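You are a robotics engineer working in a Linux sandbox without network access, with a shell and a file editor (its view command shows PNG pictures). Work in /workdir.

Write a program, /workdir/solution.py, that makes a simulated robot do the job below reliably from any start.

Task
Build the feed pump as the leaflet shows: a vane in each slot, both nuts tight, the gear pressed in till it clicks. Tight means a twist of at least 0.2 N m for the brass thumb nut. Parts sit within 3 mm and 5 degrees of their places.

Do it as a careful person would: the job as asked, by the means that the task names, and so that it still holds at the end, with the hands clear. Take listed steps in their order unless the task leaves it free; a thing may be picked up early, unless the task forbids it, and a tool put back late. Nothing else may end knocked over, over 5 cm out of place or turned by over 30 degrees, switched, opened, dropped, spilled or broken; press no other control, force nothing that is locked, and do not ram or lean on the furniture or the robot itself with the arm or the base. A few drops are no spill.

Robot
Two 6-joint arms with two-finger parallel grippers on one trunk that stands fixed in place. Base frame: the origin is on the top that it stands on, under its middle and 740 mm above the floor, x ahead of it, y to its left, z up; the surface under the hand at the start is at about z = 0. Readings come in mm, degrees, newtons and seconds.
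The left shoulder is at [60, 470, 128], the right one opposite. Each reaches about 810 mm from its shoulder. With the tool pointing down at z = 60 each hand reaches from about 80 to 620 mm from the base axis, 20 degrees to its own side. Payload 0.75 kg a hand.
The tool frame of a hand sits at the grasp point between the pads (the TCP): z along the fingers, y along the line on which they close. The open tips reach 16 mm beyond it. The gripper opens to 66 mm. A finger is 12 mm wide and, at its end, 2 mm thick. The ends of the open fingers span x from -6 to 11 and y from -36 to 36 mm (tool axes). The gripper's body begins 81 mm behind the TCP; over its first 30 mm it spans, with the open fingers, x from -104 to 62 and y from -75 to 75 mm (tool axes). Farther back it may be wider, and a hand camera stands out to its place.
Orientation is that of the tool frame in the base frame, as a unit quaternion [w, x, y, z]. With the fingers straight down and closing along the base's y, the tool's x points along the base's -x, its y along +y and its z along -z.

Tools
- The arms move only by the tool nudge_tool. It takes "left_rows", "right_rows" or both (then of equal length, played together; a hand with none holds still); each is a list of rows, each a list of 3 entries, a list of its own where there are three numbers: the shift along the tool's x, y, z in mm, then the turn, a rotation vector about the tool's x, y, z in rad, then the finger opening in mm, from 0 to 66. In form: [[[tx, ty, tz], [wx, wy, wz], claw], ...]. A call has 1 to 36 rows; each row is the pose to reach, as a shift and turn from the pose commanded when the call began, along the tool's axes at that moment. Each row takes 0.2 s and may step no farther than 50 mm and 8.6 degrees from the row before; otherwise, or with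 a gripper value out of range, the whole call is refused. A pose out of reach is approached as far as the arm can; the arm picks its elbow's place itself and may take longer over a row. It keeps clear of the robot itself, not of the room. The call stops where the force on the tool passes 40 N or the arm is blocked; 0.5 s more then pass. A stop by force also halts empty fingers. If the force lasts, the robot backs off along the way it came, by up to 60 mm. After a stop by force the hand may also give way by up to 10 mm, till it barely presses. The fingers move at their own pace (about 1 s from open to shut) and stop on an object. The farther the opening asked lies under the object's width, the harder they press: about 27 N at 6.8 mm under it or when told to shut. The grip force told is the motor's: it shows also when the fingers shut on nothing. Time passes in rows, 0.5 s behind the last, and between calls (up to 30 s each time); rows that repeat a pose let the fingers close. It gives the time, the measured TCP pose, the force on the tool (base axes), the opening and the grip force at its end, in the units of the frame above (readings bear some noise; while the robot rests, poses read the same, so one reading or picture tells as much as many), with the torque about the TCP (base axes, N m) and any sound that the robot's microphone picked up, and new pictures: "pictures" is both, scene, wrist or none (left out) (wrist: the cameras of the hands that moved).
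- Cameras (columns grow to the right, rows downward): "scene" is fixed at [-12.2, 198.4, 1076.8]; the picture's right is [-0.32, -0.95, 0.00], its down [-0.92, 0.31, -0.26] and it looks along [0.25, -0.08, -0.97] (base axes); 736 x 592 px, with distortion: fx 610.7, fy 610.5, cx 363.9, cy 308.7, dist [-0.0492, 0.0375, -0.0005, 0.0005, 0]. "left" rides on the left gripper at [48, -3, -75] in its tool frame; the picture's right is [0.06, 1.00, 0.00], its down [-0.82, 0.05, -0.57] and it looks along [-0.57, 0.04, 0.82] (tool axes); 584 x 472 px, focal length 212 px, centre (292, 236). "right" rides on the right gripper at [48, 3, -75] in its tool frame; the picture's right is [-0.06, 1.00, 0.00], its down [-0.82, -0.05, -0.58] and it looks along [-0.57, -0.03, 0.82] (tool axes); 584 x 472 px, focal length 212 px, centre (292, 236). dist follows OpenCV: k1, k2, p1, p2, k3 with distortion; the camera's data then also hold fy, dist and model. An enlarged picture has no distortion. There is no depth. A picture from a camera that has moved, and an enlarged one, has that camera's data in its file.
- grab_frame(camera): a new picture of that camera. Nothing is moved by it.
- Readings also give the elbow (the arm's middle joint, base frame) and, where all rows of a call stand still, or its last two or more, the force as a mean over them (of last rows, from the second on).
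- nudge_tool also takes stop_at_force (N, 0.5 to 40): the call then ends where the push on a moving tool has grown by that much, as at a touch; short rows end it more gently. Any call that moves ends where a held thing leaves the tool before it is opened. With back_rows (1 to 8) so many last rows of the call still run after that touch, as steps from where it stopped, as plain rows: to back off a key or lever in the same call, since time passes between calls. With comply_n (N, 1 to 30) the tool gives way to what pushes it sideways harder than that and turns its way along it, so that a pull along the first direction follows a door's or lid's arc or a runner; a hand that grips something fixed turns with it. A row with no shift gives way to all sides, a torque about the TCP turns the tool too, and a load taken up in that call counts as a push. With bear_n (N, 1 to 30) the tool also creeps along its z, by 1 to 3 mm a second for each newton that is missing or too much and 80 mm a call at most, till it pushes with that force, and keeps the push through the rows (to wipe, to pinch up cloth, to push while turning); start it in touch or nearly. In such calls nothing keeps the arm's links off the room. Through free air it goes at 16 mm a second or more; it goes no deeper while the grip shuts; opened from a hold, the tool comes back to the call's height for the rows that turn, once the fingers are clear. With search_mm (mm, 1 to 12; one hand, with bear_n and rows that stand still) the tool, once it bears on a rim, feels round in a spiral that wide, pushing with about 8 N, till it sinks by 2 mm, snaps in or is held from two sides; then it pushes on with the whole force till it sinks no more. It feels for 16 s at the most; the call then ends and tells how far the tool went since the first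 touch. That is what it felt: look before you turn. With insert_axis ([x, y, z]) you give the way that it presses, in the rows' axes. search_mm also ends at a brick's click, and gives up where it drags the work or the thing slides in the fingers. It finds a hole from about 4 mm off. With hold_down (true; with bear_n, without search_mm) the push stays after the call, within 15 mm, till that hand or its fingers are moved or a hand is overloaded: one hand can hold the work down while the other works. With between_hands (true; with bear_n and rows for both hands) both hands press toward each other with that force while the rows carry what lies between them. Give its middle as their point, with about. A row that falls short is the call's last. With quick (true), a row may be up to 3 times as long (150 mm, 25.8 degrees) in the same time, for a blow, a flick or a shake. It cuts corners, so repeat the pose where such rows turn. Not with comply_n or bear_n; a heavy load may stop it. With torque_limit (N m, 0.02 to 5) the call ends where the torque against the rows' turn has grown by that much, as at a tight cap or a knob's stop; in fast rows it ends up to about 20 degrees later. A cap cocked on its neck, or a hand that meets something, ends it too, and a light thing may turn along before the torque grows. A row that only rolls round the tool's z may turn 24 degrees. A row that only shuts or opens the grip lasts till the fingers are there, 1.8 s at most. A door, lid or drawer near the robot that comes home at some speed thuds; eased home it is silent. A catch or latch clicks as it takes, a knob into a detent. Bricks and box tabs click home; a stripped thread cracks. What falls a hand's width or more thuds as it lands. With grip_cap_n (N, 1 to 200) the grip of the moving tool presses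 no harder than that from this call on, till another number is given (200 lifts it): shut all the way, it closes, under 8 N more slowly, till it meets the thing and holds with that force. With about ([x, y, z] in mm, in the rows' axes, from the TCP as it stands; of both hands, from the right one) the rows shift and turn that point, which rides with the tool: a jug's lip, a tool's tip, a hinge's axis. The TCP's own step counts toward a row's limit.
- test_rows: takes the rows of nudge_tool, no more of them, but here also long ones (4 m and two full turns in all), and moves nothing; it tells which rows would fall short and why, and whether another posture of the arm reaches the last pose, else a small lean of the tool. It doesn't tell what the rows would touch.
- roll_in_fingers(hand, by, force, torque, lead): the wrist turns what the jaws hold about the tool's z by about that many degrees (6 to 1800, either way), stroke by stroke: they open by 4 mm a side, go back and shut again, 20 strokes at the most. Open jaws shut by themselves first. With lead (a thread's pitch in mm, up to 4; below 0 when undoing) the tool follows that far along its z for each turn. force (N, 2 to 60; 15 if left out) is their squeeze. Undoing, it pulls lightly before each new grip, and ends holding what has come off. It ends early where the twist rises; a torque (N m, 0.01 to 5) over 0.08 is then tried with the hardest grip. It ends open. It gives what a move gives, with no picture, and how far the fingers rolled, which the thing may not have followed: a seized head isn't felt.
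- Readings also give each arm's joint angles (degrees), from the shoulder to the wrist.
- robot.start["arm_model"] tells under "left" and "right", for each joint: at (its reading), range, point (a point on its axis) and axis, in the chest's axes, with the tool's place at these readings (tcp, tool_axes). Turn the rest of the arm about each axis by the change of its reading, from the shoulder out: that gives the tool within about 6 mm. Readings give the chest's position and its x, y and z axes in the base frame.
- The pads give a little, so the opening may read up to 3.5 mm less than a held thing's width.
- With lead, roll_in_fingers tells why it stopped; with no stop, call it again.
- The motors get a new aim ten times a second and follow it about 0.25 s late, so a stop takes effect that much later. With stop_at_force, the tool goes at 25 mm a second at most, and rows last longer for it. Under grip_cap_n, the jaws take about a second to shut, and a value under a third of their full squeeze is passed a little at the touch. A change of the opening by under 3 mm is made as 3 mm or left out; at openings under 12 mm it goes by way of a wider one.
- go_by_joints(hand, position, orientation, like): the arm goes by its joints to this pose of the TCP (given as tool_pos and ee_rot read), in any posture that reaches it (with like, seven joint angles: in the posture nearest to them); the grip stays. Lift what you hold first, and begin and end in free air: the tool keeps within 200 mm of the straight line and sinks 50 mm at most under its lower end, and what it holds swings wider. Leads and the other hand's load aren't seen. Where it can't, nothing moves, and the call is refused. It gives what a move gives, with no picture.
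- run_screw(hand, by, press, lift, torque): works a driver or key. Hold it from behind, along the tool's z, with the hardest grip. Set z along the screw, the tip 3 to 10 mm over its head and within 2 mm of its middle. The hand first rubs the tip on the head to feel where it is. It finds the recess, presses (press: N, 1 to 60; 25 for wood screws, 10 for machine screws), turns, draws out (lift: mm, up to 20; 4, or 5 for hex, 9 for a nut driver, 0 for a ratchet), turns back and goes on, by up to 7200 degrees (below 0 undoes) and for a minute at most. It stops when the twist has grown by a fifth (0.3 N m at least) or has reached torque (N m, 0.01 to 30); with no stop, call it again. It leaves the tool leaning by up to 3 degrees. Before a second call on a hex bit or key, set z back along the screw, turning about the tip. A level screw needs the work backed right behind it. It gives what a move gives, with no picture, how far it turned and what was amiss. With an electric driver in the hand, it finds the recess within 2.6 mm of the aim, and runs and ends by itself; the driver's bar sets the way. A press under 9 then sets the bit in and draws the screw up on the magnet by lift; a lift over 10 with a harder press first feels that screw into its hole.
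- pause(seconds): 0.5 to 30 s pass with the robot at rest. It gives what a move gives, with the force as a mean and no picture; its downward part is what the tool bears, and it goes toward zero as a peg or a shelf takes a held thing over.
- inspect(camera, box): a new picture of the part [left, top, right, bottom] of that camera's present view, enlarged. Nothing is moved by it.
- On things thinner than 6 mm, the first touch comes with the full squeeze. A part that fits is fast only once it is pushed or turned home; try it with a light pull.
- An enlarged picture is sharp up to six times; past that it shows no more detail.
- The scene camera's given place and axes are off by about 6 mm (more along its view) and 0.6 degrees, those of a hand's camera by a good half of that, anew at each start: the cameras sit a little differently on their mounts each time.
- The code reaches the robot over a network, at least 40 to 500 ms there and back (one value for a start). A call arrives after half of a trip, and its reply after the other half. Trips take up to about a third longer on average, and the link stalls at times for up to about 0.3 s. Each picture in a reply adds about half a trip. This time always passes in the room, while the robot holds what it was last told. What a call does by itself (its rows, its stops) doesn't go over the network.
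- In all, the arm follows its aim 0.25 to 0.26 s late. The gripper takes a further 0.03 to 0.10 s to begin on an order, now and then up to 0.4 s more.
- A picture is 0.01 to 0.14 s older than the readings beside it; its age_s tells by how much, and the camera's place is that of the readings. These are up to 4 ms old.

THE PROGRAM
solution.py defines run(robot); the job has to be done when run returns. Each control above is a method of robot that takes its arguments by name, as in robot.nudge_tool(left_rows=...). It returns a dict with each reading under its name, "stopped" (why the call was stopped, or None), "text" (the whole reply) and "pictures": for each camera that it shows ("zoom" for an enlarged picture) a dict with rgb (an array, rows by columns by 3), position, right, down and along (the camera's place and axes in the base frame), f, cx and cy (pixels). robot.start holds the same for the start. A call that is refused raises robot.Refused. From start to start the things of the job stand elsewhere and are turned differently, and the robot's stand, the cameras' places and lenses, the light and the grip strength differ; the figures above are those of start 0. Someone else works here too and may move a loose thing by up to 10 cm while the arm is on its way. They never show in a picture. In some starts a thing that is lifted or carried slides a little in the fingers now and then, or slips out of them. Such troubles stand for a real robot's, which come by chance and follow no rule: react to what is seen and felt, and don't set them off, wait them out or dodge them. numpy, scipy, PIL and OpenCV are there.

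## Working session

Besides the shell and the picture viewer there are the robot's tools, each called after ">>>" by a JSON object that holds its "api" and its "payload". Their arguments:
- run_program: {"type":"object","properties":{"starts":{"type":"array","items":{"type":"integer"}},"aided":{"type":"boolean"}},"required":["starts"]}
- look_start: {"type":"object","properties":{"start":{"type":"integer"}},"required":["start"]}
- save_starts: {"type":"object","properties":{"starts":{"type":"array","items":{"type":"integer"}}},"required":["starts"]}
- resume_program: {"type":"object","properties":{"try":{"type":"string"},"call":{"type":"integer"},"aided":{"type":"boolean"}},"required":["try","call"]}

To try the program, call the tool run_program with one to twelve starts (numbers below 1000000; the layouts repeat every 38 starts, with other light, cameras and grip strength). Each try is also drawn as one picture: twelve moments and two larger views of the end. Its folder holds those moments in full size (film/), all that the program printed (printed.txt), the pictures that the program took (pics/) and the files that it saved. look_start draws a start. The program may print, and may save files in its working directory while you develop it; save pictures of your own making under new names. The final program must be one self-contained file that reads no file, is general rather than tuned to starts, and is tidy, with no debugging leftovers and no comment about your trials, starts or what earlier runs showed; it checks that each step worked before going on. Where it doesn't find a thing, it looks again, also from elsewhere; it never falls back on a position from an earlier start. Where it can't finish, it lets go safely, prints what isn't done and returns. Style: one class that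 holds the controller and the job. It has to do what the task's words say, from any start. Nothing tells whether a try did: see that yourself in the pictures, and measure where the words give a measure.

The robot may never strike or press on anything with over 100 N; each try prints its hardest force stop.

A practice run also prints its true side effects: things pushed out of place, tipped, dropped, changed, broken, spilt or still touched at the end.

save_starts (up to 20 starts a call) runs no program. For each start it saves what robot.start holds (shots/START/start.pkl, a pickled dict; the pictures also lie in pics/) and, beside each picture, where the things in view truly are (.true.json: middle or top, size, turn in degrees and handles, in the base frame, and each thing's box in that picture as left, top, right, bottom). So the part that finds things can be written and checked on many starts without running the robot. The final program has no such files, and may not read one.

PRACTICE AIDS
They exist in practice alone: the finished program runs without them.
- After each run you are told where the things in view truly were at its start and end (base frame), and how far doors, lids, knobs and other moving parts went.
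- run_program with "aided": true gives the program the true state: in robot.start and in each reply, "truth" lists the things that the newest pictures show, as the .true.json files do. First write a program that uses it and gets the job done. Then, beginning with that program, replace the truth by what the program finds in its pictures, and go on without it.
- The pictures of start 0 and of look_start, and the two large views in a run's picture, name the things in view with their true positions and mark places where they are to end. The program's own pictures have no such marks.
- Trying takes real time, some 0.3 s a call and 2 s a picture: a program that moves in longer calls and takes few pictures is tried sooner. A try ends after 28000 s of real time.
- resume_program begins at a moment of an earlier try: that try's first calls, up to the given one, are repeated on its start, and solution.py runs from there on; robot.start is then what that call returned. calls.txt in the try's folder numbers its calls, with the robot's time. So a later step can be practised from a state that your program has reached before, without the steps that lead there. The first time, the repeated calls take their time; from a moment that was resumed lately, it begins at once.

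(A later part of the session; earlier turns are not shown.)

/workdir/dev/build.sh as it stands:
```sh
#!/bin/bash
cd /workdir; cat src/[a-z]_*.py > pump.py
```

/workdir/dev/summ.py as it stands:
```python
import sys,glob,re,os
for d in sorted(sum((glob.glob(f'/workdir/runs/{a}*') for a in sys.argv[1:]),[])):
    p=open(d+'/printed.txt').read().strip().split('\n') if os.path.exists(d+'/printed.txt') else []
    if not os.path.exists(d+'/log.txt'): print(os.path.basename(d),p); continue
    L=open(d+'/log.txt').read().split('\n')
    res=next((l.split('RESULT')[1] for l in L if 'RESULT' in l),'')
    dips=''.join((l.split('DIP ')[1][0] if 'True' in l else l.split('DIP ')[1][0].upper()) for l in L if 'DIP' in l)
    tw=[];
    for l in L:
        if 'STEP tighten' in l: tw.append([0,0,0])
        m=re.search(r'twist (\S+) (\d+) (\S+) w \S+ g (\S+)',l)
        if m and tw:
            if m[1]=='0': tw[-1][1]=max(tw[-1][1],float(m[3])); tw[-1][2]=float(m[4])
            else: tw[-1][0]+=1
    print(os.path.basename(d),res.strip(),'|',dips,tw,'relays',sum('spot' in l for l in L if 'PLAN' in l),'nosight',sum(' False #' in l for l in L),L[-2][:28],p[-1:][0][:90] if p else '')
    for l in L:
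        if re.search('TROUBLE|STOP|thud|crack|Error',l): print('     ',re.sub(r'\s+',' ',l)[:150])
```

>>> {"api": "run_program", "payload": {"starts": [274,264,275,276,277,278,279,280,281,282,283,284]}}

```text
start 274: the program ran to its end; ended at 1273 s after 750 calls; force stops 0; side effects: none; picture: runs/060_start274/film.png
truly, at the start (base frame, mm): feed pump block middle [317.0, -42.0, 41.0], turned -91.0 degrees; bronze wear plate middle [425.0, 56.0, 15.0], turned -89.0 degrees; pump liner middle [282.0, 161.0, 10.0], turned 118.0 degrees; pump rotor middle [176.0, 17.0, 20.0], turned 180.0 degrees; pump vane middle [244.0, -42.0, 10.0], turned 143.0 degrees; pump vane middle [141.0, -320.0, 10.0], turned 147.0 degrees; pump vane middle [191.0, -58.0, 10.0], turned -146.0 degrees; pump vane middle [220.0, -193.0, 10.0], turned 18.0 degrees; pump cover middle [122.0, 214.0, 5.0], turned -154.0 degrees; brass thumb nut middle [119.0, 74.0, 8.0], turned -148.0 degrees; brass thumb nut middle [383.0, -152.0, 8.0], turned -89.0 degrees; drive gear middle [320.0, -380.0, 21.0], turned 23.0 degrees; plate rest middle [425.0, 56.0, 6.0], turned -89.0 degrees; shaft rack middle [370.0, -250.0, 13.0], turned -90.0 degrees; vane rack middle [290.0, -250.0, 6.0], turned -90.0 degrees; leaflet middle [614.0, -121.0, 133.0], turned -97.0 degrees
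truly, at the end (base frame, mm): feed pump block middle [317.0, -41.0, 41.0], turned -91.0 degrees; bronze wear plate middle [317.0, -41.0, 35.0], turned -91.0 degrees; pump liner middle [317.0, -41.0, 47.0], turned -92.0 degrees; pump vane middle [333.0, -39.0, 47.0], turned -3.0 degrees; pump cover middle [317.0, -40.0, 62.0], turned -92.0 degrees; brass thumb nut middle [318.0, -4.0, 74.0], turned -147.0 degrees; brass thumb nut middle [316.0, -78.0, 74.0], turned -139.0 degrees; drive gear middle [317.0, -38.0, 64.0], turned 51.0 degrees; vane rack middle [290.0, -250.0, 6.0], turned -90.0 degrees; shaft rack middle [370.0, -250.0, 13.0], turned -90.0 degrees; scrap tray middle [275.0, -665.0, 13.0], turned -90.0 degrees
Setback: the cover is not where it was
The pump is built.

start 264: the program ran to its end; ended at 1336 s after 751 calls; force stops 0; side effects: none; picture: runs/060_start264/film.png
truly, at the start (base frame, mm): feed pump block middle [81.0, 139.0, 41.0], turned 93.0 degrees; bronze wear plate middle [323.0, 367.0, 15.0], turned -129.0 degrees; pump liner middle [310.0, 100.0, 10.0], turned -67.0 degrees; pump rotor middle [486.0, -195.0, 20.0], turned -21.0 degrees; pump vane middle [233.0, 75.0, 10.0], turned -161.0 degrees; pump vane middle [366.0, 262.0, 10.0], turned 157.0 degrees; pump vane middle [210.0, 123.0, 10.0], turned 134.0 degrees; pump vane middle [297.0, -143.0, 10.0], turned -121.0 degrees; pump cover middle [122.0, 335.0, 5.0], turned -6.0 degrees; brass thumb nut middle [202.0, -69.0, 8.0], turned 56.0 degrees; brass thumb nut middle [217.0, 215.0, 8.0], turned 148.0 degrees; drive gear middle [141.0, 9.0, 21.0], turned -68.0 degrees; shaft rack middle [370.0, -50.0, 13.0], turned -90.0 degrees; vane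 rack middle [290.0, -50.0, 6.0], turned -90.0 degrees; plate rest middle [323.0, 367.0, 6.0], turned -129.0 degrees; leaflet middle [609.0, 168.0, 133.0], turned -107.0 degrees
truly, at the end (base frame, mm): feed pump block middle [82.0, 138.0, 41.0], turned 93.0 degrees; bronze wear plate middle [82.0, 138.0, 35.0], turned 92.0 degrees; pump liner middle [81.0, 139.0, 47.0], turned -88.0 degrees; pump rotor middle [82.0, 135.0, 37.0], turned 2.0 degrees; pump vane middle [97.0, 136.0, 47.0], turned -178.0 degrees; pump vane middle [83.0, 120.0, 47.0], turned 93.0 degrees; pump vane middle [81.0, 153.0, 47.0], turned 91.0 degrees; pump vane middle [65.0, 134.0, 47.0], turned 2.0 degrees; pump cover middle [82.0, 138.0, 62.0], turned 92.0 degrees; brass thumb nut middle [80.0, 175.0, 74.0], turned 31.0 degrees; brass thumb nut middle [83.0, 101.0, 74.0], turned 72.0 degrees; drive gear middle [82.0, 135.0, 64.0], turned -70.0 degrees; sooty nozzle middle [275.0, -650.0, 121.0], turned -90.0 degrees; scrap tray middle [275.0, -465.0, 13.0], turned -90.0 degrees; plate rest middle [323.0, 367.0, 6.0], turned -129.0 degrees; leaflet middle [569.0, -650.0, 133.0], turned -90.0 degrees
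The pump is built.

start 275: the program ran to its end; ended at 1269 s after 674 calls; force stops 0; side effects: none; picture: runs/060_start275/film.png
truly, at the start (base frame, mm): feed pump block middle [258.0, 495.0, 41.0], turned 38.0 degrees; bronze wear plate middle [411.0, 447.0, 15.0], turned -64.0 degrees; pump liner middle [62.0, 280.0, 10.0], turned 79.0 degrees; pump rotor middle [416.0, -63.0, 20.0], turned 26.0 degrees; pump vane middle [310.0, 222.0, 10.0], turned -90.0 degrees; pump vane middle [225.0, -87.0, 10.0], turned -120.0 degrees; pump vane middle [407.0, 203.0, 10.0], turned -54.0 degrees; pump vane middle [198.0, 144.0, 10.0], turned -9.0 degrees; pump cover middle [216.0, 289.0, 5.0], turned 51.0 degrees; brass thumb nut middle [66.0, 77.0, 8.0], turned 138.0 degrees; brass thumb nut middle [390.0, 353.0, 8.0], turned -38.0 degrees; drive gear middle [459.0, 61.0, 21.0], turned -56.0 degrees; leaflet middle [569.0, -550.0, 133.0], turned -90.0 degrees; scrap tray middle [275.0, -365.0, 13.0], turned -90.0 degrees; new nozzle middle [275.0, -700.0, 27.0], turned -90.0 degrees; plate rest middle [411.0, 447.0, 6.0], turned -64.0 degrees
truly, at the end (base frame, mm): feed pump block middle [258.0, 495.0, 41.0], turned 38.0 degrees; bronze wear plate middle [259.0, 495.0, 35.0], turned 38.0 degrees; pump liner middle [258.0, 495.0, 47.0], turned -142.0 degrees; pump rotor middle [256.0, 493.0, 37.0], turned 127.0 degrees; pump vane middle [244.0, 484.0, 47.0], turned 37.0 degrees; pump vane middle [268.0, 502.0, 47.0], turned 36.0 degrees; pump vane middle [266.0, 481.0, 47.0], turned -53.0 degrees; pump cover middle [258.0, 494.0, 62.0], turned 38.0 degrees; brass thumb nut middle [287.0, 518.0, 74.0], turned 101.0 degrees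; brass thumb nut middle [229.0, 472.0, 74.0], turned -26.0 degrees; drive gear middle [256.0, 493.0, 64.0], turned -45.0 degrees; sooty nozzle middle [275.0, -550.0, 121.0], turned -90.0 degrees; scrap tray middle [275.0, -365.0, 13.0], turned -90.0 degrees; leaflet middle [569.0, -550.0, 133.0], turned -90.0 degrees; plate rest middle [411.0, 447.0, 6.0], turned -64.0 degrees; new nozzle middle [275.0, -700.0, 27.0], turned -90.0 degrees
Setback: the gear slipped out
The pump is built.

start 276: the program ran to its end; ended at 1061 s after 641 calls; force stops 0; side effects: none; picture: runs/060_start276/film.png
truly, at the start (base frame, mm): feed pump block middle [287.0, -30.0, 41.0], turned 106.0 degrees; bronze wear plate middle [402.0, 172.0, 15.0], turned -91.0 degrees; pump liner middle [295.0, 170.0, 10.0], turned -67.0 degrees; pump rotor middle [126.0, -33.0, 20.0], turned 148.0 degrees; pump vane middle [422.0, -230.0, 10.0], turned 6.0 degrees; pump vane middle [399.0, -57.0, 10.0], turned 156.0 degrees; pump vane middle [206.0, -134.0, 10.0], turned 146.0 degrees; pump vane middle [164.0, -270.0, 10.0], turned -82.0 degrees; pump cover middle [67.0, 182.0, 5.0], turned -26.0 degrees; brass thumb nut middle [203.0, 116.0, 8.0], turned -18.0 degrees; brass thumb nut middle [281.0, -415.0, 8.0], turned -19.0 degrees; drive gear middle [417.0, 52.0, 21.0], turned 69.0 degrees; shaft rack middle [370.0, -250.0, 13.0], turned -90.0 degrees; vane rack middle [290.0, -250.0, 6.0], turned -90.0 degrees; plate rest middle [402.0, 172.0, 6.0], turned -91.0 degrees; leaflet middle [603.0, -47.0, 133.0], turned -103.0 degrees
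truly, at the end (base frame, mm): feed pump block middle [288.0, -29.0, 41.0], turned 106.0 degrees; bronze wear plate middle [288.0, -29.0, 35.0], turned 106.0 degrees; pump liner middle [288.0, -30.0, 47.0], turned -74.0 degrees; pump vane middle [275.0, -36.0, 47.0], turned -164.0 degrees; pump vane middle [305.0, -28.0, 47.0], turned -164.0 degrees; pump cover middle [288.0, -29.0, 62.0], turned 106.0 degrees; brass thumb nut middle [278.0, 6.0, 74.0], turned -107.0 degrees; brass thumb nut middle [298.0, -65.0, 74.0], turned 15.0 degrees; drive gear middle [289.0, -32.0, 64.0], turned 48.0 degrees; vane rack middle [290.0, -250.0, 6.0], turned -90.0 degrees; shaft rack middle [370.0, -250.0, 13.0], turned -90.0 degrees; scrap tray middle [275.0, -665.0, 13.0], turned -90.0 degrees
The pump is built.

start 277: the program ran to its end; ended at 1643 s after 886 calls; force stops 0; side effects: none; picture: runs/060_start277/film.png
truly, at the start (base frame, mm): feed pump block middle [319.0, 36.0, 41.0], turned -81.0 degrees; bronze wear plate middle [304.0, 255.0, 15.0], turned -109.0 degrees; pump liner middle [152.0, 22.0, 10.0], turned -68.0 degrees; pump rotor middle [467.0, -203.0, 20.0], turned 20.0 degrees; pump vane middle [167.0, -131.0, 10.0], turned 105.0 degrees; pump vane middle [437.0, -70.0, 10.0], turned 52.0 degrees; pump vane middle [392.0, -28.0, 10.0], turned 53.0 degrees; pump vane middle [226.0, -216.0, 10.0], turned 37.0 degrees; pump cover middle [117.0, 238.0, 5.0], turned 109.0 degrees; brass thumb nut middle [202.0, 141.0, 8.0], turned 111.0 degrees; brass thumb nut middle [57.0, -86.0, 8.0], turned -130.0 degrees; drive gear middle [388.0, -327.0, 21.0], turned -177.0 degrees; shaft rack middle [370.0, -150.0, 13.0], turned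 -90.0 degrees; vane rack middle [290.0, -150.0, 6.0], turned -90.0 degrees; plate rest middle [304.0, 255.0, 6.0], turned -109.0 degrees; leaflet middle [594.0, 58.0, 133.0], turned -92.0 degrees
truly, at the end (base frame, mm): feed pump block middle [319.0, 36.0, 41.0], turned -82.0 degrees; bronze wear plate middle [319.0, 36.0, 35.0], turned -82.0 degrees; pump liner middle [318.0, 37.0, 47.0], turned -81.0 degrees; pump rotor middle [318.0, 39.0, 37.0], turned 9.0 degrees; pump vane middle [336.0, 42.0, 47.0], turned -173.0 degrees; pump cover middle [319.0, 36.0, 62.0], turned -82.0 degrees; brass thumb nut middle [313.0, 73.0, 74.0], turned 21.0 degrees; brass thumb nut middle [324.0, 0.0, 74.0], turned -180.0 degrees; drive gear middle [318.0, 39.0, 64.0], turned 170.0 degrees; scrap tray middle [275.0, -565.0, 13.0], turned -90.0 degrees; vane rack middle [290.0, -150.0, 6.0], turned -90.0 degrees; shaft rack middle [370.0, -150.0, 13.0], turned -90.0 degrees
Setback: the plate slipped out
Setback: the gear slipped out
The pump is built.

start 278: the program ran to its end; ended at 1641 s after 812 calls; force stops 0; side effects: none; picture: runs/060_start278/film.png
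truly, at the start (base frame, mm): feed pump block middle [301.0, 25.0, 41.0], turned -84.0 degrees; bronze wear plate middle [402.0, 268.0, 15.0], turned -69.0 degrees; pump liner middle [117.0, 131.0, 10.0], turned -180.0 degrees; pump rotor middle [194.0, -187.0, 20.0], turned 172.0 degrees; pump vane middle [400.0, -36.0, 10.0], turned -33.0 degrees; pump vane middle [421.0, 57.0, 10.0], turned -145.0 degrees; pump vane middle [347.0, 130.0, 10.0], turned -1.0 degrees; pump vane middle [221.0, 20.0, 10.0], turned 42.0 degrees; pump cover middle [266.0, 314.0, 5.0], turned 74.0 degrees; brass thumb nut middle [292.0, 225.0, 8.0], turned 108.0 degrees; brass thumb nut middle [365.0, -287.0, 8.0], turned -112.0 degrees; drive gear middle [442.0, -263.0, 21.0], turned 179.0 degrees; shaft rack middle [370.0, -150.0, 13.0], turned -90.0 degrees; vane rack middle [290.0, -150.0, 6.0], turned -90.0 degrees; plate rest middle [402.0, 268.0, 6.0], turned -69.0 degrees; leaflet middle [588.0, 47.0, 133.0], turned -85.0 degrees
truly, at the end (base frame, mm): feed pump block middle [302.0, 25.0, 41.0], turned -85.0 degrees; bronze wear plate middle [302.0, 26.0, 35.0], turned -85.0 degrees; pump liner middle [302.0, 26.0, 47.0], turned 95.0 degrees; pump vane middle [285.0, 27.0, 47.0], turned -174.0 degrees; pump vane middle [303.0, 14.0, 47.0], turned -85.0 degrees; pump vane middle [300.0, 44.0, 47.0], turned 95.0 degrees; pump cover middle [301.0, 25.0, 62.0], turned -85.0 degrees; brass thumb nut middle [299.0, 62.0, 74.0], turned 55.0 degrees; brass thumb nut middle [305.0, -11.0, 74.0], turned -100.0 degrees; drive gear middle [301.0, 28.0, 64.0], turned -142.0 degrees; scrap tray middle [275.0, -565.0, 13.0], turned -90.0 degrees; vane rack middle [290.0, -150.0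, 6.0], turned -90.0 degrees; shaft rack middle [370.0, -150.0, 13.0], turned -90.0 degrees
Setback: the rotor slipped out
Setback: the fingers did not get hold of the rotor
Setback: the fingers did not get hold of the rotor
The pump is built.

start 279: the program ran to its end; ended at 1465 s after 749 calls; force stops 0; side effects: none; picture: runs/060_start279/film.png
truly, at the start (base frame, mm): feed pump block middle [167.0, 220.0, 41.0], turned 164.0 degrees; bronze wear plate middle [428.0, 87.0, 15.0], turned -84.0 degrees; pump liner middle [186.0, -51.0, 10.0], turned -23.0 degrees; pump rotor middle [197.0, -275.0, 20.0], turned -104.0 degrees; pump vane middle [272.0, -351.0, 10.0], turned 92.0 degrees; pump vane middle [276.0, -85.0, 10.0], turned -108.0 degrees; pump vane middle [327.0, -77.0, 10.0], turned 77.0 degrees; pump vane middle [380.0, -75.0, 10.0], turned 101.0 degrees; pump cover middle [238.0, 83.0, 5.0], turned -135.0 degrees; brass thumb nut middle [275.0, -25.0, 8.0], turned 112.0 degrees; brass thumb nut middle [319.0, -120.0, 8.0], turned -142.0 degrees; drive gear middle [88.0, -75.0, 21.0], turned -53.0 degrees; shaft rack middle [370.0, -250.0, 13.0], turned -90.0 degrees; vane rack middle [290.0, -250.0, 6.0], turned -90.0 degrees; plate rest middle [428.0, 87.0, 6.0], turned -84.0 degrees; leaflet middle [622.0, -55.0, 133.0], turned -91.0 degrees
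truly, at the end (base frame, mm): feed pump block middle [167.0, 220.0, 41.0], turned 163.0 degrees; bronze wear plate middle [168.0, 220.0, 35.0], turned 163.0 degrees; pump liner middle [167.0, 220.0, 47.0], turned -17.0 degrees; pump vane middle [166.0, 203.0, 47.0], turned 73.0 degrees; pump vane middle [175.0, 233.0, 47.0], turned -108.0 degrees; pump vane middle [156.0, 224.0, 47.0], turned -18.0 degrees; pump cover middle [168.0, 220.0, 62.0], turned 163.0 degrees; brass thumb nut middle [132.0, 231.0, 74.0], turned 65.0 degrees; brass thumb nut middle [203.0, 210.0, 74.0], turned -147.0 degrees; drive gear middle [170.0, 219.0, 64.0], turned -80.0 degrees; vane rack middle [290.0, -250.0, 6.0], turned -90.0 degrees; shaft rack middle [370.0, -250.0, 13.0], turned -90.0 degrees; scrap tray middle [275.0, -665.0, 13.0], turned -90.0 degrees
Setback: the cover slipped out
Setback: the gear slipped out
The pump is built.

start 280: the program ran to its end; ended at 1156 s after 729 calls; force stops 0; side effects: none; picture: runs/060_start280/film.png
truly, at the start (base frame, mm): feed pump block middle [257.0, 171.0, 41.0], turned -20.0 degrees; bronze wear plate middle [414.0, 325.0, 15.0], turned -85.0 degrees; pump liner middle [86.0, 303.0, 10.0], turned 55.0 degrees; pump rotor middle [396.0, 163.0, 20.0], turned 24.0 degrees; pump vane middle [236.0, -184.0, 10.0], turned 139.0 degrees; pump vane middle [319.0, 259.0, 10.0], turned 53.0 degrees; pump vane middle [180.0, 73.0, 10.0], turned 148.0 degrees; pump vane middle [371.0, 49.0, 10.0], turned 108.0 degrees; pump cover middle [241.0, 334.0, 5.0], turned 38.0 degrees; brass thumb nut middle [194.0, -111.0, 8.0], turned -154.0 degrees; brass thumb nut middle [125.0, 168.0, 8.0], turned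 -68.0 degrees; drive gear middle [221.0, 21.0, 21.0], turned 17.0 degrees; vane rack middle [290.0, -50.0, 6.0], turned -90.0 degrees; shaft rack middle [370.0, -50.0, 13.0], turned -90.0 degrees; plate rest middle [414.0, 325.0, 6.0], turned -85.0 degrees; leaflet middle [615.0, 125.0, 133.0], turned -74.0 degrees
truly, at the end (base frame, mm): feed pump block middle [257.0, 171.0, 41.0], turned -20.0 degrees; bronze wear plate middle [257.0, 172.0, 35.0], turned -20.0 degrees; pump liner middle [257.0, 171.0, 47.0], turned 159.0 degrees; pump rotor middle [255.0, 172.0, 37.0], turned -21.0 degrees; pump vane middle [249.0, 157.0, 47.0], turned 69.0 degrees; pump vane middle [241.0, 178.0, 47.0], turned 161.0 degrees; pump vane middle [270.0, 167.0, 47.0], turned 159.0 degrees; pump cover middle [258.0, 171.0, 62.0], turned -21.0 degrees; brass thumb nut middle [223.0, 184.0, 74.0], turned -146.0 degrees; brass thumb nut middle [292.0, 158.0, 74.0], turned -55.0 degrees; drive gear middle [255.0, 172.0, 64.0], turned 40.0 degrees; sooty nozzle middle [275.0, -650.0, 121.0], turned -90.0 degrees; scrap tray middle [275.0, -465.0, 13.0], turned -90.0 degrees; leaflet middle [569.0, -650.0, 133.0], turned -90.0 degrees; plate rest middle [414.0, 325.0, 6.0], turned -85.0 degrees; new nozzle middle [275.0, -800.0, 27.0], turned -90.0 degrees
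The pump is built.

start 281: the program ran to its end; ended at 1674 s after 832 calls; force stops 0; side effects: none; picture: runs/060_start281/film.png
truly, at the start (base frame, mm): feed pump block middle [228.0, 163.0, 41.0], turned -179.0 degrees; bronze wear plate middle [389.0, 231.0, 15.0], turned -66.0 degrees; pump liner middle [241.0, 283.0, 10.0], turned 142.0 degrees; pump rotor middle [96.0, -67.0, 20.0], turned 57.0 degrees; pump vane middle [155.0, -40.0, 10.0], turned 119.0 degrees; pump vane middle [345.0, 51.0, 10.0], turned 96.0 degrees; pump vane middle [334.0, -45.0, 10.0], turned 91.0 degrees; pump vane middle [241.0, -6.0, 10.0], turned 89.0 degrees; pump cover middle [96.0, 84.0, 5.0], turned -83.0 degrees; brass thumb nut middle [224.0, 35.0, 8.0], turned -35.0 degrees; brass thumb nut middle [338.0, -259.0, 8.0], turned -105.0 degrees; drive gear middle [444.0, -118.0, 21.0], turned -109.0 degrees; shaft rack middle [370.0, -150.0, 13.0], turned -90.0 degrees; vane rack middle [290.0, -150.0, 6.0], turned -90.0 degrees; plate rest middle [389.0, 231.0, 6.0], turned -66.0 degrees; leaflet middle [606.0, 9.0, 133.0], turned -93.0 degrees
truly, at the end (base frame, mm): feed pump block middle [228.0, 163.0, 41.0], turned -180.0 degrees; bronze wear plate middle [227.0, 163.0, 35.0], turned -180.0 degrees; pump liner middle [228.0, 163.0, 47.0], turned -180.0 degrees; pump vane middle [246.0, 163.0, 47.0], turned 178.0 degrees; pump vane middle [216.0, 162.0, 47.0], turned 1.0 degrees; pump vane middle [230.0, 178.0, 47.0], turned 90.0 degrees; pump cover middle [229.0, 163.0, 62.0], turned 180.0 degrees; brass thumb nut middle [265.0, 163.0, 74.0], turned -58.0 degrees; brass thumb nut middle [191.0, 163.0, 74.0], turned -128.0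 degrees; drive gear middle [231.0, 163.0, 64.0], turned -171.0 degrees; scrap tray middle [275.0, -565.0, 13.0], turned -90.0 degrees; vane rack middle [290.0, -150.0, 6.0], turned -90.0 degrees; shaft rack middle [370.0, -150.0, 13.0], turned -90.0 degrees
Setback: the rotor slipped out
The pump is built.

start 282: the program ran to its end; ended at 1700 s after 845 calls; force stops 0; side effects: none; picture: runs/060_start282/film.png
truly, at the start (base frame, mm): feed pump block middle [267.0, 207.0, 41.0], turned -104.0 degrees; bronze wear plate middle [386.0, 427.0, 15.0], turned -95.0 degrees; pump liner middle [419.0, 153.0, 10.0], turned 123.0 degrees; pump rotor middle [55.0, 108.0, 20.0], turned 100.0 degrees; pump vane middle [178.0, 255.0, 10.0], turned 18.0 degrees; pump vane middle [191.0, 228.0, 10.0], turned 85.0 degrees; pump vane middle [398.0, 316.0, 10.0], turned -129.0 degrees; pump vane middle [426.0, 4.0, 10.0], turned 55.0 degrees; pump cover middle [268.0, 420.0, 5.0], turned 96.0 degrees; brass thumb nut middle [238.0, -147.0, 8.0], turned 157.0 degrees; brass thumb nut middle [498.0, -46.0, 8.0], turned -44.0 degrees; drive gear middle [184.0, 20.0, 21.0], turned 142.0 degrees; vane rack middle [290.0, 0.0, 6.0], turned -90.0 degrees; shaft rack middle [370.0, 0.0, 13.0], turned -90.0 degrees; plate rest middle [386.0, 427.0, 6.0], turned -95.0 degrees; leaflet middle [599.0, 258.0, 133.0], turned -91.0 degrees
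truly, at the end (base frame, mm): feed pump block middle [268.0, 206.0, 41.0], turned -104.0 degrees; bronze wear plate middle [268.0, 206.0, 35.0], turned -104.0 degrees; pump liner middle [268.0, 207.0, 47.0], turned 76.0 degrees; pump vane middle [283.0, 205.0, 47.0], turned 166.0 degrees; pump vane middle [254.0, 212.0, 47.0], turned 165.0 degrees; pump vane middle [272.0, 223.0, 47.0], turned -105.0 degrees; pump cover middle [269.0, 206.0, 62.0], turned -104.0 degrees; brass thumb nut middle [277.0, 242.0, 74.0], turned 143.0 degrees; brass thumb nut middle [259.0, 170.0, 74.0], turned -115.0 degrees; drive gear middle [269.0, 209.0, 64.0], turned -76.0 degrees; sooty nozzle middle [275.0, -600.0, 121.0], turned -90.0 degrees; scrap tray middle [275.0, -415.0, 13.0], turned -90.0 degrees; plate rest middle [386.0, 426.0, 6.0], turned -95.0 degrees; leaflet middle [569.0, -600.0, 133.0], turned -90.0 degrees; new nozzle middle [275.0, -750.0, 27.0], turned -90.0 degrees
Setback: the liner slipped out
Setback: the gear is not where it was
The pump is built.

start 283: the program ran to its end; ended at 1881 s after 1127 calls; force stops 0; side effects: none; picture: runs/060_start283/film.png
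truly, at the start (base frame, mm): feed pump block middle [190.0, 36.0, 41.0], turned 103.0 degrees; bronze wear plate middle [412.0, 308.0, 15.0], turned -75.0 degrees; pump liner middle [280.0, 281.0, 10.0], turned -93.0 degrees; pump rotor middle [290.0, 96.0, 20.0], turned -53.0 degrees; pump vane middle [417.0, 141.0, 10.0], turned -153.0 degrees; pump vane middle [375.0, 128.0, 10.0], turned -139.0 degrees; pump vane middle [280.0, -213.0, 10.0], turned 129.0 degrees; pump vane middle [418.0, 97.0, 10.0], turned 66.0 degrees; pump cover middle [124.0, 221.0, 5.0], turned 147.0 degrees; brass thumb nut middle [328.0, 15.0, 8.0], turned -3.0 degrees; brass thumb nut middle [67.0, -58.0, 8.0], turned 71.0 degrees; drive gear middle [301.0, 175.0, 21.0], turned -28.0 degrees; shaft rack middle [370.0, -100.0, 13.0], turned -90.0 degrees; vane rack middle [290.0, -100.0, 6.0], turned -90.0 degrees; plate rest middle [412.0, 308.0, 6.0], turned -75.0 degrees; leaflet middle [613.0, 183.0, 133.0], turned -100.0 degrees
truly, at the end (base frame, mm): feed pump block middle [190.0, 36.0, 41.0], turned 103.0 degrees; bronze wear plate middle [190.0, 35.0, 35.0], turned 103.0 degrees; pump liner middle [190.0, 35.0, 47.0], turned -77.0 degrees; pump rotor middle [191.0, 33.0, 37.0], turned 13.0 degrees; pump vane middle [188.0, 47.0, 47.0], turned 103.0 degrees; pump vane middle [177.0, 29.0, 47.0], turned 13.0 degrees; pump vane middle [194.0, 18.0, 47.0], turned 101.0 degrees; pump cover middle [191.0, 36.0, 62.0], turned 103.0 degrees; brass thumb nut middle [199.0, 0.0, 74.0], turned -41.0 degrees; brass thumb nut middle [-1.0, 362.0, 13.0], turned -76.0 degrees; drive gear middle [301.0, 175.0, 21.0], turned -28.0 degrees; scrap tray middle [275.0, -515.0, 13.0],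 turned -90.0 degrees; sooty nozzle middle [275.0, -700.0, 121.0], turned -90.0 degrees; leaflet middle [569.0, -700.0, 133.0], turned -90.0 degrees; plate rest middle [412.0, 308.0, 6.0], turned -75.0 degrees
Setback: the cover slipped out
Setback: the nut slipped out
Setback: the nut slipped out
Setback: the nut is not where it was
Setback: the fingers did not get hold of the nut
Setback: the fingers did not get hold of the nut
Setback: the fingers did not get hold of the nut
Setback: the fingers did not get hold of the nut
Setback: the fingers did not get hold of the nut
Setback: the fingers did not get hold of the nut
Setback: the fingers did not get hold of the nut
Setback: the fingers did not get hold of the nut
Giving up, as it went wrong too often. Not done: fit a nut, fit a gear

start 284: the program ran to its end; ended at 1153 s after 647 calls; force stops 0; side effects: none; picture: runs/060_start284/film.png
truly, at the start (base frame, mm): feed pump block middle [271.0, 39.0, 41.0], turned 74.0 degrees; bronze wear plate middle [407.0, 199.0, 15.0], turned -73.0 degrees; pump liner middle [286.0, 263.0, 10.0], turned -33.0 degrees; pump rotor middle [76.0, -163.0, 20.0], turned -123.0 degrees; pump vane middle [247.0, -88.0, 10.0], turned 41.0 degrees; pump vane middle [388.0, 84.0, 10.0], turned 103.0 degrees; pump vane middle [361.0, -3.0, 10.0], turned 104.0 degrees; pump vane middle [483.0, -33.0, 10.0], turned -7.0 degrees; pump cover middle [145.0, 296.0, 5.0], turned 132.0 degrees; brass thumb nut middle [344.0, -321.0, 8.0], turned -51.0 degrees; brass thumb nut middle [397.0, 23.0, 8.0], turned 10.0 degrees; drive gear middle [144.0, -138.0, 21.0], turned -78.0 degrees; plate rest middle [407.0, 199.0, 6.0], turned -73.0 degrees; leaflet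 middle [619.0, 118.0, 133.0], turned -85.0 degrees; shaft rack middle [370.0, -150.0, 13.0], turned -90.0 degrees; vane rack middle [290.0, -150.0, 6.0], turned -90.0 degrees
truly, at the end (base frame, mm): feed pump block middle [271.0, 39.0, 41.0], turned 74.0 degrees; bronze wear plate middle [271.0, 39.0, 35.0], turned 74.0 degrees; pump liner middle [271.0, 38.0, 47.0], turned -106.0 degrees; pump vane middle [256.0, 41.0, 47.0], turned 162.0 degrees; pump vane middle [266.0, 21.0, 47.0], turned 72.0 degrees; pump vane middle [275.0, 51.0, 47.0], turned 73.0 degrees; pump vane middle [284.0, 31.0, 47.0], turned -19.0 degrees; pump cover middle [272.0, 39.0, 62.0], turned 74.0 degrees; brass thumb nut middle [261.0, 4.0, 74.0], turned -31.0 degrees; brass thumb nut middle [281.0, 75.0, 74.0], turned -85.0 degrees; drive gear middle [270.0, 36.0, 64.0], turned -72.0 degrees; scrap tray middle [275.0, -565.0, 13.0], turned -90.0 degrees; vane rack middle [290.0, -150.0, 6.0], turned -90.0 degrees; shaft rack middle [370.0, -150.0, 13.0], turned -90.0 degrees
Setback: the liner slipped out
Setback: the vane is not where it was
The pump is built.
```

```bash
cd /workdir && python dev/summ.py 060 | cut -c1-250 | grep -v -E "STOP|HEARD"; head -1 runs/060_start283/log.txt; grep -n -E "TROUBLE|PLAN nut|STOP|HEARD|ASKEW|closed|settle False|lower False" runs/060_start283/log.txt | sed -n '/PLAN nut/,$p' | cut -c1-220
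```

```text
060_start264 layout 36 err 1.6 9.0  red [array([5.  , 0.22, 0.25], dtype=float32), array([4.97, 0.18, 0.23], dtype=float32)] | plrvvvvcnng [[33, 0.27, 27.9], [36, 0.3, 28.4]] relays 3 nosight 3 [751 t1336 r2238] END The pump is built.
060_start274 layout 8 err 2.4 5.2  red [array([4.8 , 0.18, 0.21], dtype=float32), array([4.97, 0.02, 0.13], dtype=float32)] | plrvvvvcnng [[40, 0.3, 27.6], [36, 0.29, 27.9]] relays 0 nosight 6 [750 t1273 r2179] END The pump is built.
      [323 t513 r645] TROUBLE RuntimeError('the cover is not where it was')
060_start275 layout 9 err 1.4 1.9  red [array([4.66, 0.  , 0.23], dtype=float32), array([5.08, 0.31, 0.25], dtype=float32)] | plrvvvvcnng [[31, 0.32, 27.0], [29, 0.35, 26.9]] relays 3 nosight 3 [674 t1269 r1923] END The pump is built.
      [557 t1050 r1666] TROUBLE RuntimeError('the gear slipped out')
060_start276 layout 10 err 2.6 3.3  red [array([4.92, 0.2 , 0.39], dtype=float32), array([5.  , 0.04, 0.3 ], dtype=float32)] | plRrvvvvcnng [[32, 0.32, 32.9], [30, 0.32, 33.1]] relays 0 nosight 3 [641 t1061 r1824] END The pump is built.
060_start277 layout 11 err 3.1 6.6  red [array([4.53, 0.12, 0.3 ], dtype=float32), array([4.96, 0.01, 0.12], dtype=float32)] | plrvvvvcnng [[36, 0.3, 33.3], [39, 0.32, 33.1]] relays 4 nosight 4 [886 t1643 r2470] END The pump is built.
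      [91 t163 r205] TROUBLE RuntimeError('the plate slipped out')
      [709 t1266 r2153] TROUBLE RuntimeError('the gear slipped out')
060_start278 layout 12 err 3.6 5.9  red [array([5.08, 0.08, 0.17], dtype=float32), array([4.55, 0.06, 0.17], dtype=float32)] | plrvvvvcnng [[33, 0.31, 24.2], [34, 0.28, 24.2]] relays 3 nosight 3 [812 t1641 r2497] END The pump is built.
      [165 t328 r403] TROUBLE RuntimeError('the rotor slipped out')
      [192 t374 r457] TROUBLE RuntimeError('the fingers did not get hold of the rotor')
      [219 t438 r514] TROUBLE RuntimeError('the fingers did not get hold of the rotor')
060_start279 layout 13 err 3.9 5.9  red [array([4.68, 0.08, 0.29], dtype=float32), array([4.49, 0.32, 0.32], dtype=float32)] | plrvvvvcnng [[31, 0.33, 32.4], [29, 0.35, 33.3]] relays 5 nosight 3 [749 t1465 r2155] END The pump is built.
      [360 t672 r753] TROUBLE RuntimeError('the cover slipped out')
      [640 t1246 r1926] TROUBLE RuntimeError('the gear slipped out')
060_start280 layout 14 err 10.3 13.9  red [array([4.97, 0.07, 0.18], dtype=float32), array([5.07, 0.35, 0.39], dtype=float32)] | plrvvvvcnng [[39, 0.28, 25.8], [35, 0.29, 25.5]] relays 1 nosight 4 [729 t1156 r2221] END The pump is built.
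060_start281 layout 15 err 4.0 6.0  red [array([4.49, 0.03, 0.12], dtype=float32), array([ 5.08, -0.  ,  0.08], dtype=float32)] | plrvvvvcnng [[36, 0.29, 23.1], [37, 0.26, 23.0]] relays 5 nosight 6 [832 t1674 r2562] END The pump is built.
      [155 t310 r377] TROUBLE RuntimeError('the rotor slipped out')
060_start282 layout 16 err 8.5 16.6  red [array([4.66, 0.07, 0.34], dtype=float32), array([4.84, 0.35, 0.33], dtype=float32)] | plrvvvvcnng [[33, 0.26, 33.1], [37, 0.3, 32.5]] relays 3 nosight 6 [845 t1700 r2515] END The pump is built.
      [118 t235 r266] TROUBLE RuntimeError('the liner slipped out')
      [752 t1505 r2371] TROUBLE RuntimeError('the gear is not where it was')
060_start283 layout 17 err 3.7 4.9  red [array([5.01, 0.34, 0.17], dtype=float32), array([4.67, 0.31, 0.29], dtype=float32)] | plrvvvvcn [[29, 0.31, 33.0]] relays 11 nosight 21 [1127 t1881 r2561] END Giving up, as it went wrong too often. Not done: f
      [339 t517 r648] TROUBLE RuntimeError('the cover slipped out')
      [491 t783 r1246] TROUBLE RuntimeError('the nut slipped out')
      [543 t891 r1374] TROUBLE RuntimeError('the nut slipped out')
      [743 t1292 r1946] TROUBLE RuntimeError('the nut is not where it was')
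      [772 t1342 r2006] TROUBLE RuntimeError('the fingers did not get hold of the nut')
      [798 t1378 r2050] TROUBLE RuntimeError('the fingers did not get hold of the nut')
      [826 t1410 r2089] TROUBLE RuntimeError('the fingers did not get hold of the nut')
      [853 t1442 r2127] TROUBLE RuntimeError('the fingers did not get hold of the nut')
      [962 t1618 r2323] TROUBLE RuntimeError('the fingers did not get hold of the nut')
      [1070 t1804 r2499] TROUBLE RuntimeError('the fingers did not get hold of the nut')
      [1096 t1840 r2527] TROUBLE RuntimeError('the fingers did not get hold of the nut')
      [1123 t1872 r2558] TROUBLE RuntimeError('the fingers did not get hold of the nut')
060_start284 layout 18 err 7.2 9.7 MISS vane [483.0, -33.0, 10.0] 131 red [array([4.57, 0.28, 0.11], dtype=float32), array([4.99, 0.  , 0.1 ], dtype=float32)] | plrvvvvcnng [[30, 0.35, 33.0], [34, 0.34, 33.1]] relays 0 nosight 6 [647 t1153 r1911] END
      [118 t193 r242] TROUBLE RuntimeError('the liner slipped out')
      [290 t476 r600] TROUBLE RuntimeError('the vane is not where it was')
CAST True {'left': (array([1.25, 1.1 , 1.19]), np.float64(0.7), np.int64(0)), 'right': (array([0.81, 0.7 , 0.63]), np.float64(0.7), np.int64(0))}
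286:[378 t568 r722] PLAN nut left cost 0.0 pick 0.0 lean 0 open 42 from [326.  18.   0.] direct 1.8s
292:[385 t580 r733] closed 24.5
376:[477 t756 r1222] PLAN nut right cost 8.8 pick 6.5 lean -20 open 42 from [ 63. -57.   0.] direct 0.8s
382:[488 t778 r1240] closed 24.5
384:   STOP 491 nudge_tool stopped in row 7 (right hand): the held thing left the tool; the commanded pose is now the measured one
385:[491 t783 r1246] TROUBLE RuntimeError('the nut slipped out')
392:[497 t790 r1270] PLAN nut~2 left cost 44.7 pick 1.5 lean 0 open 42 from [132. -49.  15.] ('spot', array([318., 436.,  14.]), np.float64(-1.0)) 12.8s
398:[507 t828 r1298] closed 24.2
403:[522 t854 r1333]    lower False 6 17.2 -> [-2.6  0.5 -7.2] [-1.0, 0.1, 8.6] 
410:[530 t863 r1349] PLAN nut~2 left cost 37.1 pick 3.2 lean -38 open 42 from [321. 437.  15.] ('spot', array([168., 232.,  13.]), np.float64(0.0)) 3.2s
416:[540 t883 r1364] closed 24.2
418:   STOP 543 nudge_tool stopped in row 28 (left hand): the held thing left the tool; the commanded pose is now the measured one
419:[543 t891 r1374] TROUBLE RuntimeError('the nut slipped out')
478:[630 t1036 r1593] ASKEW nut False #253 ['nut~1 0.50/0.48/1.00 [176. 141.  77.] 89', 'nut~0 0.50/0.43/1.00 [178. 150.  98.] 49', 'nut~1 0.46/0.41/1.00 [160. 143.  97.] 97'] 10s
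539:[717 t1188 r1808] ASKEW nut False #313 ['nut 0.50/0.38/1.00 [190. 151.  81.] 41', 'nut~0 0.44/0.38/1.00 [170. 137.  73.] 63', 'nut~0 0.44/0.31/1.00 [171. 158. 102.] 62'] 9s
542:[720 t1198 r1825] ASKEW nut False #316 ['nut~0 0.50/0.40/1.00 [295. 192.  75.] 47', 'nut~0 0.50/0.33/1.00 [306. 204.  89.] 29', 'nut~0 0.49/0.40/1.00 [306. 196.  89.] 48'] 10s
545:[723 t1209 r1839] ASKEW nut False #319 ['nut~2 0.18/0.10/1.00 [241. 337.  24.] 164', 'nut~2 0.17/0.08/1.00 [242. 333.  13.] 164', 'nut~2 0.17/0.09/1.00 [210. 326.  96.] 167'] 8s
548:[726 t1218 r1856] ASKEW nut False #322 ['nut 0.52/0.44/1.00 [ 41. 367.  71.] 20', 'nut~2 0.46/0.44/1.00 [ 33. 369.  82.] 172', 'nut 0.46/0.44/1.00 [ 48. 362.  84.] 32'] 8s
551:[729 t1229 r1871] ASKEW nut False #325 ['nut~1 0.62/0.45/1.00 [  3. 368.  15.] 90', 'nut~1 0.61/0.46/1.00 [  3. 368.  15.] 90', 'nut~2 0.45/0.33/1.00 [ -4. 363.  29.] 167'] 9s
554:[732 t1240 r1887] ASKEW nut False #328 ['nut~1 0.54/0.18/1.00 [-25.  54.  13.] 81', 'nut~1 0.53/0.05/1.00 [-52.  24. -20.] 92', 'nut~1 0.48/0.02/1.00 [-44.  32.   6.] 92'] 9s
557:[735 t1251 r1903] ASKEW nut False #331 ['nut~1 0.51/0.44/0.92 [167. 111.  29.] 99', 'nut~2 0.43/0.37/0.93 [173. 115.  39.] 162', 'nut~2 0.44/0.35/0.80 [171. 113.  25.] 164'] 9s
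560:[739 t1269 r1925] ASKEW nut True #334 ['nut~1 0.55/0.49/1.00 [227. 106.  99.] 86', 'nut~0 0.53/0.49/1.00 [251. 118.  84.] 8', 'nut 0.51/0.46/1.00 [235. 102. 101.] 5'] 9s
561:[739 t1269 r1929] PLAN nut@ left cost 8.4 pick 3.2 lean -38 open 42 from [227. 106.  99.] ('spot', array([174., 232.,   0.]), np.float64(1.0)) 4.1s
564:[743 t1292 r1946] TROUBLE RuntimeError('the nut is not where it was')
576:[754 t1308 r1981] PLAN nut~1 left cost 50.4 pick 3.8 lean -41 open 30 from [  6. 359.  12.] ('spot', array([117., 225.,  13.]), np.float64(0.0)) 8.5s
579:[771 t1342 r2005] settle False 11 [ -3.12  10.99 -56.17] -> [  0.81   5.91 -14.07   1.65  -0.49   0.74]
580:[772 t1342 r2006] TROUBLE RuntimeError('the fingers did not get hold of the nut')
588:[780 t1351 r2029] PLAN nut~1 left cost 69.8 pick 23.1 lean -41 open 22 from [  6. 367.  12.] ('spot', array([117., 225.,  13.]), np.float64(0.0)) 8.7s
591:[797 t1377 r2050] settle False 12 [  1.03   0.93 -59.04] -> [  0.33   3.15 -32.36   1.06  -0.59   0.52]
592:[798 t1378 r2050] TROUBLE RuntimeError('the fingers did not get hold of the nut')
601:[808 t1387 r2074] PLAN nut~1 left cost 110.5 pick 63.9 lean -41 open 22 from [  7. 367.  12.] ('spot', array([117., 225.,  13.]), np.float64(0.0)) 7.9s
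604:[825 t1409 r2089] settle False 12 [ -0.27  -0.85 -58.35] -> [ -0.46   0.03 -49.98   0.02  -0.32  -0.26]
605:[826 t1410 r2089] TROUBLE RuntimeError('the fingers did not get hold of the nut')
613:[835 t1418 r2112] PLAN nut~1 left cost 110.4 pick 64.9 lean -28 open 22 from [  7. 367.  12.] ('spot', array([117., 225.,  13.]), np.float64(0.0)) 9.2s
616:[852 t1441 r2127] settle False 12 [ -0.11   0.12 -58.33] -> [  0.1    0.48 -51.33   0.38  -0.64   0.84]
617:[853 t1442 r2127] TROUBLE RuntimeError('the fingers did not get hold of the nut')
681:[944 t1584 r2294] ASKEW nut True #427 ['nut~1 0.76/0.72/1.00 [-12. 365. -18.] 84', 'nut~1 0.74/0.02/1.00 [  1. 476.  32.] 91', 'nut~1 0.74/0.01/1.00 [  1. 475.  34.] 91'] 9s
682:[944 t1584 r2302] PLAN nut@ left cost 161.7 pick 68.0 lean 38 open 23 from [  7. 369.   1.] ('spot', array([384.,  88.,  14.]), np.float64(-0.06)) 8.5s
685:[961 t1618 r2323] settle False 12 [ -2.15   2.55 -64.69] -> [  0.32   8.3  -38.57   1.86   1.09  -1.79]
686:[962 t1618 r2323] TROUBLE RuntimeError('the fingers did not get hold of the nut')
752:[1053 t1768 r2476] ASKEW nut True #492 ['nut~1 0.73/0.68/1.00 [-11. 366. -21.] 84', 'nut~1 0.70/0.64/1.00 [  8. 369.  -2.] 93', 'nut~1 0.70/0.69/1.00 [  8. 370. -11.] 94'] 9s
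753:[1053 t1768 r2485] PLAN nut@ left cost 185.6 pick 91.9 lean 38 open 24 from [  6. 371.  19.] ('spot', array([384.,  88.,  14.]), np.float64(-0.08)) 9.1s
756:[1069 t1803 r2498] settle False 12 [ -0.93  -4.13 -55.92] -> [ -0.11   4.32 -18.71   0.98   1.36  -1.6 ]
757:[1070 t1804 r2499] TROUBLE RuntimeError('the fingers did not get hold of the nut')
766:[1078 t1815 r2518] PLAN nut~1 left cost 128.3 pick 82.8 lean -28 open 22 from [  8. 368.  12.] ('spot', array([117., 225.,  13.]), np.float64(0.0)) 9.5s
769:[1095 t1839 r2527] settle False 12 [ -1.57  -0.22 -58.97] -> [ -0.83   1.03 -50.41   0.28  -0.79   0.09]
770:[1096 t1840 r2527] TROUBLE RuntimeError('the fingers did not get hold of the nut')
780:[1105 t1847 r2548] PLAN nut~1 left cost 145.0 pick 100.6 lean -14 open 22 from [  9. 368.  12.] ('spot', array([213., 273.,  13.]), np.float64(0.0)) 9.9s
783:[1122 t1871 r2557] settle False 12 [  0.96  -1.28 -57.78] -> [  0.72  -1.81 -53.95   0.15  -0.87   0.63]
784:[1123 t1872 r2558] TROUBLE RuntimeError('the fingers did not get hold of the nut')
```

```bash
cd /workdir; wc -l src/*.py pump.py solution.py; bash dev/build.sh; python dev/names.py pump dbg | grep -v -E "top|unused local"; awk 'length>120' pump.py; md5sum pump.py src_final1/* 2>/dev/null
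```

```text
   315 src/a_geometry.py
   319 src/b_vision.py
   550 src/c_arm.py
   243 src/d_survey.py
   171 src/e_plan.py
   402 src/f_job.py
  2000 pump.py
    27 solution.py
  4027 total
e942a4e75436b1d596186cfc7e282ec6  pump.py
b52dfa3fb67ddd0475473a9236be932e  src_final1/a_geometry.py
2fc41c26ea6f5f970444a58f8bf63aea  src_final1/b_vision.py
960fb0180a2945812728b61064fd5ff3  src_final1/c_arm.py
7e01260366554fb4e54cda12b5c517b1  src_final1/d_survey.py
d85b0c18d208e973bec39ac0c9407f0d  src_final1/e_plan.py
8ffe645eeaeb15f0403d95794127b0c4  src_final1/f_job.py
```

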